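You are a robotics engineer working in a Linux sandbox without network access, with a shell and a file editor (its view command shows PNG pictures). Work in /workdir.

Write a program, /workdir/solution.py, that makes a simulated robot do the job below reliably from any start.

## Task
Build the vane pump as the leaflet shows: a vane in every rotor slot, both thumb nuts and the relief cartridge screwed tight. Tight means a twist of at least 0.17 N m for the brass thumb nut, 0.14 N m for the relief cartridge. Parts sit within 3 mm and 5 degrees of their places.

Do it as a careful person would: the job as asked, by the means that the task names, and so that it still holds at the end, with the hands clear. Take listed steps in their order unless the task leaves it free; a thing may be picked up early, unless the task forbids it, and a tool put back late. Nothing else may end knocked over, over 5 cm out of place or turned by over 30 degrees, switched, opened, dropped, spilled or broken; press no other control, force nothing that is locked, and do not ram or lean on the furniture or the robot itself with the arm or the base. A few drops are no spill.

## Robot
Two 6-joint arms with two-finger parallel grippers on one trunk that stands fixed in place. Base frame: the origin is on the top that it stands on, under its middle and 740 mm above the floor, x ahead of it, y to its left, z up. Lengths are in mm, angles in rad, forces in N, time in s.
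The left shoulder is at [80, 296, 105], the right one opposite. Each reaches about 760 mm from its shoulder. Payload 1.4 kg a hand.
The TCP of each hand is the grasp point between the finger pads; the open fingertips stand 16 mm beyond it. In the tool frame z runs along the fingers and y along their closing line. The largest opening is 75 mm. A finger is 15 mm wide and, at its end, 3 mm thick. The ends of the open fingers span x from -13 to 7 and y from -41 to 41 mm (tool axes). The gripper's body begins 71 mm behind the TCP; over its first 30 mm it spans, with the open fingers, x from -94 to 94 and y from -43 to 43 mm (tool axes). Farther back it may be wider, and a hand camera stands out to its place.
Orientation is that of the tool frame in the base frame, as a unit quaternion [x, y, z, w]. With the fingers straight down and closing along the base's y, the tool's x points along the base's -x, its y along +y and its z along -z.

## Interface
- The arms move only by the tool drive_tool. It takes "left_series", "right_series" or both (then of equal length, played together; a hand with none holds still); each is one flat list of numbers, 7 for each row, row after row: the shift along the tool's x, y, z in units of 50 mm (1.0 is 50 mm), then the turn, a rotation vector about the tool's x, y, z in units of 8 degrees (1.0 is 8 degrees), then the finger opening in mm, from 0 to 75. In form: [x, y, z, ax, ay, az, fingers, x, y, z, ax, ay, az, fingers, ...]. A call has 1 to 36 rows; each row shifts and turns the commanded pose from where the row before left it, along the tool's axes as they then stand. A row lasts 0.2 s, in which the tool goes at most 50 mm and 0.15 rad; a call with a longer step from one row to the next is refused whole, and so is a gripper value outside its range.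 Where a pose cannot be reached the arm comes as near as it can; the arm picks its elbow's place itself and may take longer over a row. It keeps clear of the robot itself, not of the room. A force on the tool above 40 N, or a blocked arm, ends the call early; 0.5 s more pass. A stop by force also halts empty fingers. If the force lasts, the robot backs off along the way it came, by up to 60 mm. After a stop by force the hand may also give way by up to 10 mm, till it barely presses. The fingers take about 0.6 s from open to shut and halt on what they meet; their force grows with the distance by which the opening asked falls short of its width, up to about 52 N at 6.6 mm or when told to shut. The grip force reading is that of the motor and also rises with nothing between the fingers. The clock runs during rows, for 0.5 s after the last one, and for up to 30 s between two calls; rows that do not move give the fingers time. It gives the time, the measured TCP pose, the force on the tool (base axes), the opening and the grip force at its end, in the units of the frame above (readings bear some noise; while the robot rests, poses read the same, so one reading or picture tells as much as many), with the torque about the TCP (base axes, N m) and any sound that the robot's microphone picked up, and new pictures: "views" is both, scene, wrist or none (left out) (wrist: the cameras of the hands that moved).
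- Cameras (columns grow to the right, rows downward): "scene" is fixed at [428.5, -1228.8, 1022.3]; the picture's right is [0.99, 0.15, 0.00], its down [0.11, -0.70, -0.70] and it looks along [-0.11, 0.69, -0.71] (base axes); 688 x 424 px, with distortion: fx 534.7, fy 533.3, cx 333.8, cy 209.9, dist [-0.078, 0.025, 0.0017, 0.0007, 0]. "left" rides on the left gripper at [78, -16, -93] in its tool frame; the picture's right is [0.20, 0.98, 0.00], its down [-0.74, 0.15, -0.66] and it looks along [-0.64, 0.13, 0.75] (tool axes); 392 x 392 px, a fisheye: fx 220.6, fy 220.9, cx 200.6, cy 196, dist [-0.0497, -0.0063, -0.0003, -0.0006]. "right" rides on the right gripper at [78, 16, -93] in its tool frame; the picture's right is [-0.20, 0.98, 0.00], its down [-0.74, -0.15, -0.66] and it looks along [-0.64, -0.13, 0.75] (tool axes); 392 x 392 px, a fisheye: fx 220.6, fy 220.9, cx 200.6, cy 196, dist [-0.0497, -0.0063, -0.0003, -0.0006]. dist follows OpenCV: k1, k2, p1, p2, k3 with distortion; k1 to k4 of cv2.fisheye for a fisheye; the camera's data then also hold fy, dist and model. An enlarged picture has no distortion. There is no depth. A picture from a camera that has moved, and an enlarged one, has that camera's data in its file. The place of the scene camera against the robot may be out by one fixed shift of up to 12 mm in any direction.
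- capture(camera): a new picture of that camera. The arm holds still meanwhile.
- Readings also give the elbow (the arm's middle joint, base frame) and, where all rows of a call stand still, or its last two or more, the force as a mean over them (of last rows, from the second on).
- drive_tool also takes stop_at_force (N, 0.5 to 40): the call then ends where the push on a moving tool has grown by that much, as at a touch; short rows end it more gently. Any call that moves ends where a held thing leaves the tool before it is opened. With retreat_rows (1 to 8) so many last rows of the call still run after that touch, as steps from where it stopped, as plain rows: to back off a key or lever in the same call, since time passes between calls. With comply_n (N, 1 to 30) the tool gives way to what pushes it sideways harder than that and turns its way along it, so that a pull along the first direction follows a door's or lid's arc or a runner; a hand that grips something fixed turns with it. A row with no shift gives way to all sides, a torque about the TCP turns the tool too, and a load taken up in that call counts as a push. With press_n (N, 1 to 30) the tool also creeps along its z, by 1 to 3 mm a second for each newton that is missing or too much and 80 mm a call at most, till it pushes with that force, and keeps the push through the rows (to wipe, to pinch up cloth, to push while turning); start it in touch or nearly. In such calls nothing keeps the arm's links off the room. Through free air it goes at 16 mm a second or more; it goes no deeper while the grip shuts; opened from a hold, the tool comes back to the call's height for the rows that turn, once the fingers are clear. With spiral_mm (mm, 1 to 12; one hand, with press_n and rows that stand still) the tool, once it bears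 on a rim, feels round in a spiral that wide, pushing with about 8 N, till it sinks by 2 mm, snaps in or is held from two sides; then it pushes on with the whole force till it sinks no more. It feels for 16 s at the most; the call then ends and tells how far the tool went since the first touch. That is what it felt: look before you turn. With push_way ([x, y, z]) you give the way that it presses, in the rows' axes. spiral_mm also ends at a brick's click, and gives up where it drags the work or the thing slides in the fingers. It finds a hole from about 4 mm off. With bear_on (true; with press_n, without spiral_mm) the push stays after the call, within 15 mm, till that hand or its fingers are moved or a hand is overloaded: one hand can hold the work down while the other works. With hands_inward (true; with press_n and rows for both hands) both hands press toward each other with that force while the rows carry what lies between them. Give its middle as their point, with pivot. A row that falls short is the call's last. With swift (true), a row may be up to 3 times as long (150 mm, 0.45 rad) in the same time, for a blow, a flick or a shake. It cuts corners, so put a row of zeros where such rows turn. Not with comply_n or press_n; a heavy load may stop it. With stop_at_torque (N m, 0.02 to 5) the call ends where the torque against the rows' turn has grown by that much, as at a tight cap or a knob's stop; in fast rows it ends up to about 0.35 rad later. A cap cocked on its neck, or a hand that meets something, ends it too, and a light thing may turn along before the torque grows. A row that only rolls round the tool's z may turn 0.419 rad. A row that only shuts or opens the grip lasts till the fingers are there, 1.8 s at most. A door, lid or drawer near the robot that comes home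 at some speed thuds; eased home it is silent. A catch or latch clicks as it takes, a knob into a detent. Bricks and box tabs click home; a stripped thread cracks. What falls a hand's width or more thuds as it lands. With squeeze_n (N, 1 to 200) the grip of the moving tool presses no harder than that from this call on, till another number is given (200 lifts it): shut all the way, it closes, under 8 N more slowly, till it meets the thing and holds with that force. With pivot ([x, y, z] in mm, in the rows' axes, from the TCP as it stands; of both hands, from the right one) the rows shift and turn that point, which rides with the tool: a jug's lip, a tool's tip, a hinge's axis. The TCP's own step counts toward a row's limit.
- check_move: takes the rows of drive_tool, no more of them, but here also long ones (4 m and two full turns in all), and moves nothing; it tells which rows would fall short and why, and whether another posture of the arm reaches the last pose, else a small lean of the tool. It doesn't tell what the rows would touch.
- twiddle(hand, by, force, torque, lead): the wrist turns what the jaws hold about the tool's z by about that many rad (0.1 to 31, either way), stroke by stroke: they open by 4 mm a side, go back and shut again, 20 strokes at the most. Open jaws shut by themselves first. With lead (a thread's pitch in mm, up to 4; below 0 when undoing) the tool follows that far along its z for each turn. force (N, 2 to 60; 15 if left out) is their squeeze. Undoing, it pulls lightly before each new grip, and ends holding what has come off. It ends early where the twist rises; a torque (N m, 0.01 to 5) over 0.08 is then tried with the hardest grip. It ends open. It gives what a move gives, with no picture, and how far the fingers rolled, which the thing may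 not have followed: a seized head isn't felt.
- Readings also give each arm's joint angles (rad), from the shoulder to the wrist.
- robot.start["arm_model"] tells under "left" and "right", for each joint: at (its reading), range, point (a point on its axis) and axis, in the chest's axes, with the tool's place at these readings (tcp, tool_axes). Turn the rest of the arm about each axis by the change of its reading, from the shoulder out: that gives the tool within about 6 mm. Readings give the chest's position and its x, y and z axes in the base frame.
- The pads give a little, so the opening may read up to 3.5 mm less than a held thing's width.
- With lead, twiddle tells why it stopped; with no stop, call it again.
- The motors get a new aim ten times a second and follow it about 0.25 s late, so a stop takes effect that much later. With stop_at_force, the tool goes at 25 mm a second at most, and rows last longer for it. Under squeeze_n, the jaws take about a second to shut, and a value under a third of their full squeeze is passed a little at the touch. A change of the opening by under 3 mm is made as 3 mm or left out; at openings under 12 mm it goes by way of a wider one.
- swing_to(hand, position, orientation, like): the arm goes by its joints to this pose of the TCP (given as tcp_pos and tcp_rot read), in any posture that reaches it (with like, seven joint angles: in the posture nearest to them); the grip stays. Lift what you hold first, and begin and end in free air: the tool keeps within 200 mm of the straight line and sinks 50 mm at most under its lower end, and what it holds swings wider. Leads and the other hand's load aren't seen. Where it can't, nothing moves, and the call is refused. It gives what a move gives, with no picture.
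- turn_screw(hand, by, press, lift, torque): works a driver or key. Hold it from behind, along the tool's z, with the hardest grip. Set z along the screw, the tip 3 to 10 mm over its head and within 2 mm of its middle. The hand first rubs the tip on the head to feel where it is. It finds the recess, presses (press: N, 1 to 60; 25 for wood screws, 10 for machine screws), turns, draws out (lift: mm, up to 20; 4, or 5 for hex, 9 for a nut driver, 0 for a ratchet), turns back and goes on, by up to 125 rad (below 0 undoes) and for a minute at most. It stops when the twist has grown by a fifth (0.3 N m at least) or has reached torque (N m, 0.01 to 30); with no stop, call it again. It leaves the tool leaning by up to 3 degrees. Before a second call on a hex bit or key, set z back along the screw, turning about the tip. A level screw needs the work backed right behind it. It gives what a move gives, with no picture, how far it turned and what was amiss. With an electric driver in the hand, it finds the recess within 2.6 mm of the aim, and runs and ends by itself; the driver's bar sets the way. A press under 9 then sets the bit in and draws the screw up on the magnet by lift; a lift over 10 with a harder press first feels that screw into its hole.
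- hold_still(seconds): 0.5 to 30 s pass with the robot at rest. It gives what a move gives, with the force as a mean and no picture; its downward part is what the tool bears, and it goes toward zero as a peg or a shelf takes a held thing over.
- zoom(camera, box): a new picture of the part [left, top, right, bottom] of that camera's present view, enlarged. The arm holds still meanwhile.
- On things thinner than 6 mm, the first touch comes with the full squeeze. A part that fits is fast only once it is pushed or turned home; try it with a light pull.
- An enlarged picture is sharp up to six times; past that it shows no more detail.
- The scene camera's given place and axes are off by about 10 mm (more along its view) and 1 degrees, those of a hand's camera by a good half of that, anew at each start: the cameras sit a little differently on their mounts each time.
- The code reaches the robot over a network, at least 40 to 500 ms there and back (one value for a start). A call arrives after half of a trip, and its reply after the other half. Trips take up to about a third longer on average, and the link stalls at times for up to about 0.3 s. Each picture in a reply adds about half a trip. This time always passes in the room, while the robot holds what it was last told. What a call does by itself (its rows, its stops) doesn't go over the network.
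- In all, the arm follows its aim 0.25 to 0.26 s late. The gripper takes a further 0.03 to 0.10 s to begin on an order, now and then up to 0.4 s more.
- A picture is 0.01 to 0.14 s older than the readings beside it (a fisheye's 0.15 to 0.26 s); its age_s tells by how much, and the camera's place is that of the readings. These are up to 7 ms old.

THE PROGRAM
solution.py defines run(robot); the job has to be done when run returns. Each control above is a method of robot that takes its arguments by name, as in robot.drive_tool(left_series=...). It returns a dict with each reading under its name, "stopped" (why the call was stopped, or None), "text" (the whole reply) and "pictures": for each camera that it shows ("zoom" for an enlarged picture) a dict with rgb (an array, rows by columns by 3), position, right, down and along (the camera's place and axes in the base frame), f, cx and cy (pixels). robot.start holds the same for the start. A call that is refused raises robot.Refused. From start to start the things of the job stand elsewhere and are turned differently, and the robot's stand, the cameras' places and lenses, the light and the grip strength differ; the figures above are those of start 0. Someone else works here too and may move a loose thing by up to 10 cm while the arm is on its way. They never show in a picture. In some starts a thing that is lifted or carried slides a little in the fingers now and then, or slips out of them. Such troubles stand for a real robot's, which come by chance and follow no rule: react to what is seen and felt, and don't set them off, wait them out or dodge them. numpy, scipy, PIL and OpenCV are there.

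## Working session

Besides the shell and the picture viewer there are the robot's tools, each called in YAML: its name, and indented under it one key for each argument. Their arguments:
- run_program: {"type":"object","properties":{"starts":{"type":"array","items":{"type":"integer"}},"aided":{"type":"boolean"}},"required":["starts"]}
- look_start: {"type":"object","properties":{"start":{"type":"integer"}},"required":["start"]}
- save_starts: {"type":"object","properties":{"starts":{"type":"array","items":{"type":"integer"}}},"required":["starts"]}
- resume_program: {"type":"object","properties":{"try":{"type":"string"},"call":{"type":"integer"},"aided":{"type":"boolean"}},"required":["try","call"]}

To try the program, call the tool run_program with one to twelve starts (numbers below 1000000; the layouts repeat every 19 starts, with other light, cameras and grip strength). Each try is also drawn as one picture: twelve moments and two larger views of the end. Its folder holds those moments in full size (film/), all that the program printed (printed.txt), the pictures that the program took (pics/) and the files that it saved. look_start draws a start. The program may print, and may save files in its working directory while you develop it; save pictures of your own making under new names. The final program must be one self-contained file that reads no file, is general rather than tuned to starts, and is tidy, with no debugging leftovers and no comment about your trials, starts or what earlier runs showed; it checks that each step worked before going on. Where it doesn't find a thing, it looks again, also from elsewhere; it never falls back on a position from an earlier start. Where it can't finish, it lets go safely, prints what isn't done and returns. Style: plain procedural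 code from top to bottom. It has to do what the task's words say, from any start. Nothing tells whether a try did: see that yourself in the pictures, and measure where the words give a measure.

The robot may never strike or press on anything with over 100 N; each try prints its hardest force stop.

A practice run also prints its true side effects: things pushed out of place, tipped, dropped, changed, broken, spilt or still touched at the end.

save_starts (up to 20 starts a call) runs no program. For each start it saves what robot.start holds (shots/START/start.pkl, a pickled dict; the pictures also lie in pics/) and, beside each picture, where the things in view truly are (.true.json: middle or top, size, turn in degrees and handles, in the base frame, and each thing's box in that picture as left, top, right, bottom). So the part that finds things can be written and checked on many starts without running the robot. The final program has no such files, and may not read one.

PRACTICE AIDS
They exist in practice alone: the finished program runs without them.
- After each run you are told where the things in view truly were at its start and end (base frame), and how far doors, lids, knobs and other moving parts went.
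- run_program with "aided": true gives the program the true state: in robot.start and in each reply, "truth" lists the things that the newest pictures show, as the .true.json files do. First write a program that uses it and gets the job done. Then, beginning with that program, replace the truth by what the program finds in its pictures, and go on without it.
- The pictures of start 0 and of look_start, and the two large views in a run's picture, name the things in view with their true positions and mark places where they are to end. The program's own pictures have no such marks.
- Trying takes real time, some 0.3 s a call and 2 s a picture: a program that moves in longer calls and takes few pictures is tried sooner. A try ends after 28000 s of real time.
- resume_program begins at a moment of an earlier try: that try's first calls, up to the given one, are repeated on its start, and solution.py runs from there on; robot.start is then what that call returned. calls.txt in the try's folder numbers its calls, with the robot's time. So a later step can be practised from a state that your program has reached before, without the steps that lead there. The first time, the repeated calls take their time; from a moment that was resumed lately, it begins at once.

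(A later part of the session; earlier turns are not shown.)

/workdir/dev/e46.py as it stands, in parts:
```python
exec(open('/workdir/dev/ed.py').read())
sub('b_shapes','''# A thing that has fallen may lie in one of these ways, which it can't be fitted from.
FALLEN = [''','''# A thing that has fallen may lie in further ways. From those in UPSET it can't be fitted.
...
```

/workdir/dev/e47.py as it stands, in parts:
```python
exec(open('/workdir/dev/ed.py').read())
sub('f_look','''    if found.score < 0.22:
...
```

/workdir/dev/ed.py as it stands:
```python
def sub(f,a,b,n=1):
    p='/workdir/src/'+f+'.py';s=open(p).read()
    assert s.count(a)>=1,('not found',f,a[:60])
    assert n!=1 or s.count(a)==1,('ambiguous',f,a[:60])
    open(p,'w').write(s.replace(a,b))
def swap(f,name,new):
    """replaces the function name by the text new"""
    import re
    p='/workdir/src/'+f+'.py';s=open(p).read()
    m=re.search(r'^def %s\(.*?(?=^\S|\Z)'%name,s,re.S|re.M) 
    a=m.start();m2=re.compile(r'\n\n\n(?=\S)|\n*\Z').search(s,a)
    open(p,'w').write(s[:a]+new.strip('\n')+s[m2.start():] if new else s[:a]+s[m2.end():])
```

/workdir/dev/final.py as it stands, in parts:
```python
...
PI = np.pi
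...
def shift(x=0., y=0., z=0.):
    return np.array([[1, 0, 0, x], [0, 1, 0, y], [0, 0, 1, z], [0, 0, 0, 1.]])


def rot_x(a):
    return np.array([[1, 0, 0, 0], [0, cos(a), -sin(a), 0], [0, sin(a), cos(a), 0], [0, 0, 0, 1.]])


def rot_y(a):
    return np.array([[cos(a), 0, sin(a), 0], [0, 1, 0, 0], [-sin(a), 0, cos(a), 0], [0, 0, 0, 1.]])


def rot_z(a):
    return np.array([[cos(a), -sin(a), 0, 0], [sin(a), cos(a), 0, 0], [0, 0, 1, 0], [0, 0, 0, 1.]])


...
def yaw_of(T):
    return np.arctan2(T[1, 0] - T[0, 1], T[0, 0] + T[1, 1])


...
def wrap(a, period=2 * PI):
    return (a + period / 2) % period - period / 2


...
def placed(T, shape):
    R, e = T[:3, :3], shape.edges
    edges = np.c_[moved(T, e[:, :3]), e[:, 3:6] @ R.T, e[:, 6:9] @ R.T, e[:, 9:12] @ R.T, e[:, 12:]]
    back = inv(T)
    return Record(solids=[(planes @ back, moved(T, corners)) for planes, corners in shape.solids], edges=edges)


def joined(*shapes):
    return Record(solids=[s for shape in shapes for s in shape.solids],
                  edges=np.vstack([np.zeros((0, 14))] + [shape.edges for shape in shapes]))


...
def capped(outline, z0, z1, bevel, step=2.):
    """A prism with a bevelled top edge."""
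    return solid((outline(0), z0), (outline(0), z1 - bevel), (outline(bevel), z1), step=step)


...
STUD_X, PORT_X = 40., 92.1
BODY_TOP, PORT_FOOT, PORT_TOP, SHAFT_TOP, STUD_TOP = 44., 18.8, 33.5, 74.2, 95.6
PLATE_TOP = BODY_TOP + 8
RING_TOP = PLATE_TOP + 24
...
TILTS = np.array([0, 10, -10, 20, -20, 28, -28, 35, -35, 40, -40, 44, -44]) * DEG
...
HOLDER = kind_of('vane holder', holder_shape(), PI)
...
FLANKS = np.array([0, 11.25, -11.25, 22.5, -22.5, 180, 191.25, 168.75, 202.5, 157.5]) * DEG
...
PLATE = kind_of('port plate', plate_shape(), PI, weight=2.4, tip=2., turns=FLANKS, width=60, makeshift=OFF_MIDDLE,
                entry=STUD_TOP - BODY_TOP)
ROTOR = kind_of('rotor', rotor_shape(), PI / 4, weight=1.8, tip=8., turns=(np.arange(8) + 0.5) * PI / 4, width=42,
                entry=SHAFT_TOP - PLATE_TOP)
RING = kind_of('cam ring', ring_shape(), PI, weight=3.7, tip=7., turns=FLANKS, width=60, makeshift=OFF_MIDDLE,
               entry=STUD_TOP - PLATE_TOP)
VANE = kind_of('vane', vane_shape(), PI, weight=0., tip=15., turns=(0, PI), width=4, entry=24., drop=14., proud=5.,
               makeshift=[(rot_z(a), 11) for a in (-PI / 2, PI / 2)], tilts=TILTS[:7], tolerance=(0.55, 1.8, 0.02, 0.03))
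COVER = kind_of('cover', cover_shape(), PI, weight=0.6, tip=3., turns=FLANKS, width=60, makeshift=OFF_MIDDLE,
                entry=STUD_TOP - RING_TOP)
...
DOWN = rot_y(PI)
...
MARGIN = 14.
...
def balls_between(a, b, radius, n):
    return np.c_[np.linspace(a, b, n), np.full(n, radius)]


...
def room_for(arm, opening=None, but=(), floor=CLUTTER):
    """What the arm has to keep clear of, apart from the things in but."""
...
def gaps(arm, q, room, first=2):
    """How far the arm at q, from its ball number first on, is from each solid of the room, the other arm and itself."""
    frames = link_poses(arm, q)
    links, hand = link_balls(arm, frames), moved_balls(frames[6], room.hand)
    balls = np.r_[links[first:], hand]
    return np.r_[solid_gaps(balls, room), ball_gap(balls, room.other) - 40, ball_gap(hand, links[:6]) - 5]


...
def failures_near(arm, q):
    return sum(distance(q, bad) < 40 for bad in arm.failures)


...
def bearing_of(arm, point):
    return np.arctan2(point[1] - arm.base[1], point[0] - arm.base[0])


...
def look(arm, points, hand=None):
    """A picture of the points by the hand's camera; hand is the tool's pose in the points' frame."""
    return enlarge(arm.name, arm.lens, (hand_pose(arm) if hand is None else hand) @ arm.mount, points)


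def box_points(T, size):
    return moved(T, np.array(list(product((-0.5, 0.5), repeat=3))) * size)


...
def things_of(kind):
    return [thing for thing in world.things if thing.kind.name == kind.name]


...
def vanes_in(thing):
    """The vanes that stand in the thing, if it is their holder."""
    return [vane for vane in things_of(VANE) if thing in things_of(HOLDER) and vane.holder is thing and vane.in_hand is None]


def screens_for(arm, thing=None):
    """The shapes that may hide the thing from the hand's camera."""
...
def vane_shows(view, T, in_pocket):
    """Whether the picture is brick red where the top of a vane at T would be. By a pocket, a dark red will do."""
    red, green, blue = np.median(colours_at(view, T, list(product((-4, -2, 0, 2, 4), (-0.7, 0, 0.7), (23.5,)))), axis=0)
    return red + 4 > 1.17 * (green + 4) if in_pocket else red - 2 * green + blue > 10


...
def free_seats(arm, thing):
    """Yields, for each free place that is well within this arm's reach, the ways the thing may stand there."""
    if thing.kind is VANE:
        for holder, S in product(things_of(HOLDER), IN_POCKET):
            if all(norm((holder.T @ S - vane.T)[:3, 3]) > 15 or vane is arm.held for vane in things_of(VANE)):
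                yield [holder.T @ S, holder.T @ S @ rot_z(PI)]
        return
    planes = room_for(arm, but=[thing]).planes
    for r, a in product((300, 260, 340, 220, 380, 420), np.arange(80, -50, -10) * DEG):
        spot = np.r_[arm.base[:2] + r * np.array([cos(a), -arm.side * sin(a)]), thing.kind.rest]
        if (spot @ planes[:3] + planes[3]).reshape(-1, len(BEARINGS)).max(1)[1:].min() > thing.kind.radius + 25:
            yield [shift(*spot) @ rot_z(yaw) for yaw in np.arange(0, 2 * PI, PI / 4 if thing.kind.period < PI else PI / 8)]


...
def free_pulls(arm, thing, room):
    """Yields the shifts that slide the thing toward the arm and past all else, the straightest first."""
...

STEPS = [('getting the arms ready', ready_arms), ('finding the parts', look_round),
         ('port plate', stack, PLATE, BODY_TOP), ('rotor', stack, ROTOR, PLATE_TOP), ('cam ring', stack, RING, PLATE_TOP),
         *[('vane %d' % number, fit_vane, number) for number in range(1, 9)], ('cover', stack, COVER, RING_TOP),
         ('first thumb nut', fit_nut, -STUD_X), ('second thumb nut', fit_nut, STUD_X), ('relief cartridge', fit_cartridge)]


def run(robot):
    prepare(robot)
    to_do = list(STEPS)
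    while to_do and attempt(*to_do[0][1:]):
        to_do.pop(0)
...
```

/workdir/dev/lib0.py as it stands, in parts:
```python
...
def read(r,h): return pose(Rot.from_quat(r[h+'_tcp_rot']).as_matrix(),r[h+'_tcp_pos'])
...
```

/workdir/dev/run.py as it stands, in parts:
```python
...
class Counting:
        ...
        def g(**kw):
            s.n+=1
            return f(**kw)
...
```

```bash
cd /workdir; grep -n "length" dev/run.py; sed -n '1303p;1366p;1469p;1509p;1768p' dev/final.py; awk 'length>120' dev/final.py | wc -l; awk 'length>120' dev/final.py
```

```text
22:        log('pumps',[('%.2f'%p.score,int(p.length),p.T[:3,3].round(),round(yaw_of(p.T)/DEG)) for p in pumps])
23:        log('leafs',[('%.2f'%p.score,int(p.length),p.T[:3,3].round(),round(yaw_of(p.T)/DEG)) for p in leaflets])
28:        log('#%d'%NV[0],tag,arm.name[0],'f%d'%view.f,'score %.2f'%found.score,'len %d'%found.length,dt(T,found.T))
    shape, screens = joined(kind.shape, *[placed(vane.seat, VANE.shape) for vane in vanes_in(thing)]), screens_for(arm, thing)
    fits = [(0., best_fit(sight, [pads @ shift(x, 0, x) for x in (0, 1.5, -1.5)], spread, widths, length)) for sight in sights]
          (ROTOR, 1, 0.36, (600, 4500), lambda red, blue, light: (red > 0.04) & (red < 0.35) & (blue > 0.02) | (light < -0.45)),
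    view, screens = look(arm, box_points(shift(*place), (size, size, 30 if len(kinds) == 1 else size))), screens_for(arm, thing)
    """Lines the held thing up over the holder's seat S, so far aside, and dips it past the height entry. Returns the seat."""
30
        plug = joined(prism(circle(12.1, 6, phase=PI / 6), 28, 42.25), capped(lambda i: circle(8.95 - i), 42.3, 49.15, 0.9))
               makeshift=[(rot_z(a), 11) for a in (-PI / 2, PI / 2)], tilts=TILTS[:7], tolerance=(0.55, 1.8, 0.02, 0.03))
    shoulder, elbow, pitch, yaw = (F[:3, 3] + share * (arm.foot - arm.base) for F, share in zip(frames[1:], (1, 0.5, 0, 0)))
    return np.vstack([[*arm.foot[:2], 85, 50], balls_between(shoulder, elbow, 46, 6), balls_between(elbow, pitch, 52, 6),
    """Balls for the hand's body (the first 17), the fingers at this opening and the points of a load, in the tool frame."""
        need = np.min([gap - 1.5 + 0.15 * max(distance(q, end) - 45, 0) for end, gap in ends], axis=0).clip(None, MARGIN)
    tests = [tool_pose(arm, p + [swing, 0, 0, 0, 0, 0]) for p in (high, (high + low) / 2, low) for swing in (0.035, -0.035)]
            guesses = [own[chance.integers(len(own))] + chance.normal(0, [0.3, 0.3, 0.3, 0.3, 0.15, 0.6]) for _ in range(10)]
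        path += [path[-1] + leg * sin(PI / 2 * (k + 1) / (n + 1)) ** 2 / sin(PI / 2 * n / (n + 1)) ** 2 for k in range(n)]
    return [vane for vane in things_of(VANE) if thing in things_of(HOLDER) and vane.holder is thing and vane.in_hand is None]
    T = shift(*point) @ rot_z(bearing_of(arm, point)) @ rot_y(-lean) @ rot_x(side) @ rot_z(roll) @ DOWN @ shift(*-in_tool)
    if slack(arm, q) < 0.01 + arm.doubt / 300 or failures_near(arm, q) or gaps(arm, q, room_for(arm, 75)).min() < MARGIN:
        found = best_fit(sights, starts + [found.T], (10, 10, 15, 0.06, 0.06, 0.06), (14, 10, 7, 5, 3, 2, 1.3, 0.9, 0.7))
    shape, screens = joined(kind.shape, *[placed(vane.seat, VANE.shape) for vane in vanes_in(thing)]), screens_for(arm, thing)
    fits = [(0., best_fit(sight, [pads @ shift(x, 0, x) for x in (0, 1.5, -1.5)], spread, widths, length)) for sight in sights]
    for away, side, roll in ((300, 0, 0), (260, 0, 1.1), (250, 0.2, -1.1), (240, -0.2, 0.3), (235, 0, 1.9), (235, 0, -1.9)):
          (ROTOR, 1, 0.36, (600, 4500), lambda red, blue, light: (red > 0.04) & (red < 0.35) & (blue > 0.02) | (light < -0.45)),
    view, screens = look(arm, box_points(shift(*place), (size, size, 30 if len(kinds) == 1 else size))), screens_for(arm, thing)
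        starts = [U @ spin for _, U in search(view, kind.shape, T, radius, turns, grain, screens) for spin in kind.spins]
                   price=0.3 * (tilt != 0) + norm(grip[:2, 3]) / 20 + abs(wrap(yaw_of(grip), PI)) * (kind.turns is FLANKS),
    for price, option in sorted(((p + option.price, option) for p, option in priced if p is not None), key=lambda o: o[0]):
    options = [Record(**vars(g), poses=[T @ g.G, T @ g.G @ shift(0, 0, -22), shift(0, 0, 14) @ T @ g.G]) for g in grasps]
    width = np.clip(arm.width + 1, min(thing.kind.width, grasp.width), grasp.width)  # a thing gripped askew may turn in line
    """Lines the held thing up over the holder's seat S, so far aside, and dips it past the height entry. Returns the seat."""
            yield [shift(*spot) @ rot_z(yaw) for yaw in np.arange(0, 2 * PI, PI / 4 if thing.kind.period < PI else PI / 8)]
    return [put for grasp in grasps for put in islice(puts(world.main, thing, seats, thing.kind.entry + 12, [grasp]), 1)]
    for pull, lean, roll in product(free_pulls(arm, thing, room), np.arange(0.5, 1.25, 0.05), (0, 1.2, -1.2, 1.57, -1.57)):
        found = Record(T=shift(0, 0, max(vane_height(view, seat), 0)) @ seat, score=vane_shows(view, seat, False), length=0)
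         ('port plate', stack, PLATE, BODY_TOP), ('rotor', stack, ROTOR, PLATE_TOP), ('cam ring', stack, RING, PLATE_TOP),
         ('first thumb nut', fit_nut, -STUD_X), ('second thumb nut', fit_nut, STUD_X), ('relief cartridge', fit_cartridge)]
```

```bash
cd /workdir; sed -i "s/'len %d'%found.length/'len %d'%getattr(found,'length',0)/" dev/run.py; python dev/build.py /tmp/before.py >/dev/null; cat > /tmp/e2.py <<'P'
exec(open('/workdir/dev/ed.py').read())
sub('b_shapes',"phase=PI / 6), 28, 42.25), capped(","phase=PI / 6), 28, 42.25),\n                      capped(")
sub('b_shapes',"tilts=TILTS[:7], tolerance=","tilts=TILTS[:7],\n               tolerance=")
sub('e_plan',"(arm.foot - arm.base) for F, share in zip","(arm.foot - arm.base)\n                                   for F, share in zip")
sub('e_plan',"46, 6), balls_between(elbow, pitch, 52, 6),\n                      balls_between(pitch","46, 6),\n                      balls_between(elbow, pitch, 52, 6), balls_between(pitch")
sub('e_plan','''"""Balls for the hand's body (the first 17), the fingers at this opening and the points of a load, in the tool frame."""''','''"""Balls in the tool frame for the hand's body (the first 17), the fingers at this opening and a load's points."""''')
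sub('e_plan',''' for end, gap in ends], axis=0).clip(None, MARGIN)
        if (gaps(arm, q, room) < need).any():''',''' for end, gap in ends], axis=0)
        if (gaps(arm, q, room) < need.clip(None, MARGIN)).any():''')
sub('e_plan',"[swing, 0, 0, 0, 0, 0]) for p in (high","[swing, 0, 0, 0, 0, 0])\n             for p in (high")
sub('e_plan',"0.15, 0.6]) for _ in range(10)]","0.15, 0.6])\n                       for _ in range(10)]")
sub('e_plan',"(n + 1)) ** 2 for k in range(n)]","(n + 1)) ** 2\n                 for k in range(n)]")
sub('f_look',"things_of(VANE) if thing in things_of(HOLDER)","things_of(VANE)\n            if thing in things_of(HOLDER)")
sub('f_look',"    T = shift(*point) @ rot_z(bearing_of(arm, point)) @ rot_y(-lean) @ rot_x(side) @ rot_z(roll) @ DOWN @ shift(*-in_tool)","    turn = rot_z(bearing_of(arm, point)) @ rot_y(-lean) @ rot_x(side) @ rot_z(roll)\n    T = shift(*point) @ turn @ DOWN @ shift(*-in_tool)")
sub('f_look',"or failures_near(arm, q) or gaps(arm, q, room_for(arm, 75)).min() < MARGIN:\n        return None","or failures_near(arm, q):\n        return None\n    if gaps(arm, q, room_for(arm, 75)).min() < MARGIN:\n        return None")
sub('f_look',"(10, 10, 15, 0.06, 0.06, 0.06), (14,","(10, 10, 15, 0.06, 0.06, 0.06),\n                         (14,")
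sub('f_look',"    shape, screens = joined(kind.shape, *[placed(vane.seat, VANE.shape) for vane in vanes_in(thing)]), screens_for(arm, thing)","    shape = joined(kind.shape, *[placed(vane.seat, VANE.shape) for vane in vanes_in(thing)])\n    screens = screens_for(arm, thing)")
sub('f_look',"spread, widths, length)) for sight in sights]","spread, widths, length))\n            for sight in sights]")
sub('f_look',"(240, -0.2, 0.3), (235, 0, 1.9)","(240, -0.2, 0.3),\n                             (235, 0, 1.9)")
sub('g_find',"(600, 4500), lambda","(600, 4500),\n           lambda")
sub('g_find',"    view, screens = look(arm, box_points(shift(*place), (size, size, 30 if len(kinds) == 1 else size))), screens_for(arm, thing)\n    fits = []","    view = look(arm, box_points(shift(*place), (size, size, 30 if len(kinds) == 1 else size)))\n    screens, fits = screens_for(arm, thing), []")
sub('g_find',"turns, grain, screens) for spin in kind.spins]","turns, grain, screens)\n                  for spin in kind.spins]")
sub('h_hand',"/ 20 + abs(wrap(yaw_of(grip), PI)) * (kind.turns is FLANKS),\n                   width=width","/ 20\n                   + abs(wrap(yaw_of(grip), PI)) * (kind.turns is FLANKS),\n                   width=width")
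sub('h_hand',"    for price, option in sorted(((p + option.price, option) for p, option in priced if p is not None), key=lambda o: o[0]):","    priced = [(price + option.price, option) for price, option in priced if price is not None]\n    for price, option in sorted(priced, key=lambda pair: pair[0]):")
sub('h_hand',"@ T @ g.G]) for g in grasps]","@ T @ g.G])\n               for g in grasps]")
sub('h_hand',"    width = np.clip(arm.width + 1, min(thing.kind.width, grasp.width), grasp.width)  # a thing gripped askew may turn in line","    least = min(thing.kind.width, grasp.width)  # a thing that is gripped askew may turn in line\n    width = np.clip(arm.width + 1, least, grasp.width)")
sub('h_hand','''"""Lines the held thing up over the holder's seat S, so far aside, and dips it past the height entry. Returns the seat."""''','''"""Lines the held thing up so far beside the holder's seat S and dips it past the height entry. Returns the seat."""''')
sub('h_hand',"            yield [shift(*spot) @ rot_z(yaw) for yaw in np.arange(0, 2 * PI, PI / 4 if thing.kind.period < PI else PI / 8)]","            yield [shift(*spot) @ rot_z(yaw) for yaw in yaws]")
sub('h_hand',"    planes = room_for(arm, but=[thing]).planes\n","    planes = room_for(arm, but=[thing]).planes\n    yaws = np.arange(0, 2 * PI, PI / 4 if thing.kind.period < PI else PI / 8)\n")
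sub('i_job',"[put for grasp in grasps for put in islice","[put for grasp in grasps\n            for put in islice")
sub('i_job',"    for pull, lean, roll in product(free_pulls(arm, thing, room), np.arange(0.5, 1.25, 0.05), (0, 1.2, -1.2, 1.57, -1.57)):","    leans, rolls = np.arange(0.5, 1.25, 0.05), (0, 1.2, -1.2, 1.57, -1.57)\n    for pull, lean, roll in product(free_pulls(arm, thing, room), leans, rolls):")
sub('i_job',"score=vane_shows(view, seat, False), length=0)","score=vane_shows(view, seat, False))")
sub('k_run',"""STEPS = [('getting the arms ready', ready_arms), ('finding the parts', look_round),
         ('port plate', stack, PLATE, BODY_TOP), ('rotor', stack, ROTOR, PLATE_TOP), ('cam ring', stack, RING, PLATE_TOP),
         *[('vane %d' % number, fit_vane, number) for number in range(1, 9)], ('cover', stack, COVER, RING_TOP),
         ('first thumb nut', fit_nut, -STUD_X), ('second thumb nut', fit_nut, STUD_X), ('relief cartridge', fit_cartridge)]""","""STEPS = [('getting the arms ready', ready_arms),
         ('finding the parts', look_round),
         ('port plate', stack, PLATE, BODY_TOP),
         ('rotor', stack, ROTOR, PLATE_TOP),
         ('cam ring', stack, RING, PLATE_TOP),
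         *[('vane %d' % number, fit_vane, number) for number in range(1, 9)],
         ('cover', stack, COVER, RING_TOP),
         ('first thumb nut', fit_nut, -STUD_X),
         ('second thumb nut', fit_nut, STUD_X),
         ('relief cartridge', fit_cartridge)]""")
P
python /tmp/e2.py; python dev/build.py; awk 'length>120' dev/final.py; python - <<'P'
import ast,difflib
a,b=(ast.unparse(ast.parse(open(f).read())).split('\n') for f in ('/tmp/before.py','/workdir/dev/final.py'))
print('\n'.join(l[:190] for l in difflib.unified_diff(a,b,lineterm='',n=0) if not l.startswith('@@')))
P
python dev/t21.py 0 8 2>&1 | cut -c1-200; cat dev/build_log.py; python dev/build_log.py; cp -r src dev/src_045
```

```text
2387 lines; longest 120
UNDEFINED in solid {'step'}
unused _
unused in search {'score'}
--- 
+++ 
-    """Balls for the hand's body (the first 17), the fingers at this opening and the points of a load, in the tool frame."""
+    """Balls in the tool frame for the hand's body (the first 17), the fingers at this opening and a load's points."""
-        need = np.min([gap - 1.5 + 0.15 * max(distance(q, end) - 45, 0) for end, gap in ends], axis=0).clip(None, MARGIN)
-        if (gaps(arm, q, room) < need).any():
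+        need = np.min([gap - 1.5 + 0.15 * max(distance(q, end) - 45, 0) for end, gap in ends], axis=0)
+        if (gaps(arm, q, room) < need.clip(None, MARGIN)).any():
-    T = shift(*point) @ rot_z(bearing_of(arm, point)) @ rot_y(-lean) @ rot_x(side) @ rot_z(roll) @ DOWN @ shift(*-in_tool)
+    turn = rot_z(bearing_of(arm, point)) @ rot_y(-lean) @ rot_x(side) @ rot_z(roll)
+    T = shift(*point) @ turn @ DOWN @ shift(*-in_tool)
-    if slack(arm, q) < 0.01 + arm.doubt / 300 or failures_near(arm, q) or gaps(arm, q, room_for(arm, 75)).min() < MARGIN:
+    if slack(arm, q) < 0.01 + arm.doubt / 300 or failures_near(arm, q):
+        return None
+    if gaps(arm, q, room_for(arm, 75)).min() < MARGIN:
-    shape, screens = (joined(kind.shape, *[placed(vane.seat, VANE.shape) for vane in vanes_in(thing)]), screens_for(arm, thing))
+    shape = joined(kind.shape, *[placed(vane.seat, VANE.shape) for vane in vanes_in(thing)])
+    screens = screens_for(arm, thing)
-    view, screens = (look(arm, box_points(shift(*place), (size, size, 30 if len(kinds) == 1 else size))), screens_for(arm, thing))
-    fits = []
+    view = look(arm, box_points(shift(*place), (size, size, 30 if len(kinds) == 1 else size)))
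+    screens, fits = (screens_for(arm, thing), [])
-    for price, option in sorted(((p + option.price, option) for p, option in priced if p is not None), key=lambda o: o[0]):
+    priced = [(price + option.price, option) for price, option in priced if price is not None]
+    for price, option in sorted(priced, key=lambda pair: pair[0]):
-    width = np.clip(arm.width + 1, min(thing.kind.width, grasp.width), grasp.width)
+    least = min(thing.kind.width, grasp.width)
+    width = np.clip(arm.width + 1, least, grasp.width)
-    """Lines the held thing up over the holder's seat S, so far aside, and dips it past the height entry. Returns the seat."""
+    """Lines the held thing up so far beside the holder's seat S and dips it past the height entry. Returns the seat."""
+    yaws = np.arange(0, 2 * PI, PI / 4 if thing.kind.period < PI else PI / 8)
-            yield [shift(*spot) @ rot_z(yaw) for yaw in np.arange(0, 2 * PI, PI / 4 if thing.kind.period < PI else PI / 8)]
+            yield [shift(*spot) @ rot_z(yaw) for yaw in yaws]
-    for pull, lean, roll in product(free_pulls(arm, thing, room), np.arange(0.5, 1.25, 0.05), (0, 1.2, -1.2, 1.57, -1.57)):
+    leans, rolls = (np.arange(0.5, 1.25, 0.05), (0, 1.2, -1.2, 1.57, -1.57))
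+    for pull, lean, roll in product(free_pulls(arm, thing, room), leans, rolls):
-        found = Record(T=shift(0, 0, max(vane_height(view, seat), 0)) @ seat, score=vane_shows(view, seat, False), length=0)
+        found = Record(T=shift(0, 0, max(vane_height(view, seat), 0)) @ seat, score=vane_shows(view, seat, False))
0 plat:0 roto:0 ring:0 v:0 v:0 v:0 v:0 v:0 v:10 v:10 v:20 cove:44 nut:R20>0(4.2) nut:0(4.1) cart:35(2.4) 16s
8 plat:0 roto:0 ring:10 v:0 v:0 v:0 v:0 v:0 v:10 v:10 v:10 cove:0 nut:0(4.1) nut:0(4.1) cart:R*w31*44>35(2.4) 14s
"""One self-contained file that also logs."""
import glob
src=''.join(open(f).read() for f in sorted(glob.glob('/workdir/src/*.py')))
dev=open('/workdir/dev/run.py').read()
dev=''.join(l for l in dev.splitlines(True) if not l.startswith('for _f in'))
a=dev.index('def start_things');b=dev.index('def guarded');dev=dev[:a]+dev[b:]
a=dev.index('def restore');b=dev.index('def guarded',a);dev=dev[:a]+dev[b:]
open('/workdir/solution.py','w').write(src+'\n'+dev+'\nLIMIT.update(troubles=12,clock=3600)\nrun=guarded(_run)\n')
```

```bash
cd /workdir; ls runs/043_start164/pics | head -5; ls runs/043_start164/pics | wc -l; ls runs/043_start164/pics | grep -c true; tail -5 runs/043_start164/printed.txt; tail -3 runs/043_start164/calls.txt; ls runs/043* -d; ls -la runs/043_start164 | head -40 | awk '{print $5,$9}' | tr '\n' ' '; df -h /workdir | tail -1
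```

```text
000_left.json
000_left.png
000_right.json
000_right.png
000_scene.json
528
0
The pump is built.
1094 1507.8 s hold_still
1095 1509.6 s drive_tool
1096 1513.5 s drive_tool
runs/043_start152
runs/043_start153
runs/043_start154
runs/043_start155
runs/043_start156
runs/043_start157
runs/043_start159
runs/043_start160
runs/043_start161
runs/043_start162
runs/043_start163
runs/043_start164
  4096 . 4096 .. 23757 calls.txt 1807831 ck_s0.pkl 1806375 ck_s1.pkl 1814590 ck_s10.pkl 1814672 ck_s11.pkl 1814754 ck_s12.pkl 1814834 ck_s13.pkl 1815148 ck_s14.pkl 1815713 ck_s15.pkl 1816436 ck_s16.pkl 1816888 ck_s17.pkl 1809430 ck_s2.pkl 1809910 ck_s3.pkl 1810402 ck_s4.pkl 1810812 ck_s5.pkl 1814102 ck_s6.pkl 1814264 ck_s7.pkl 1814424 ck_s8.pkl 1814506 ck_s9.pkl 377515 data.pkl 4096 film 1474267 film.png 56466313 keep.pkl 34864 log.txt 20480 pics 19 printed.txt 113574 solution.py /dev/vda        252G   14G   68G  18% /
```

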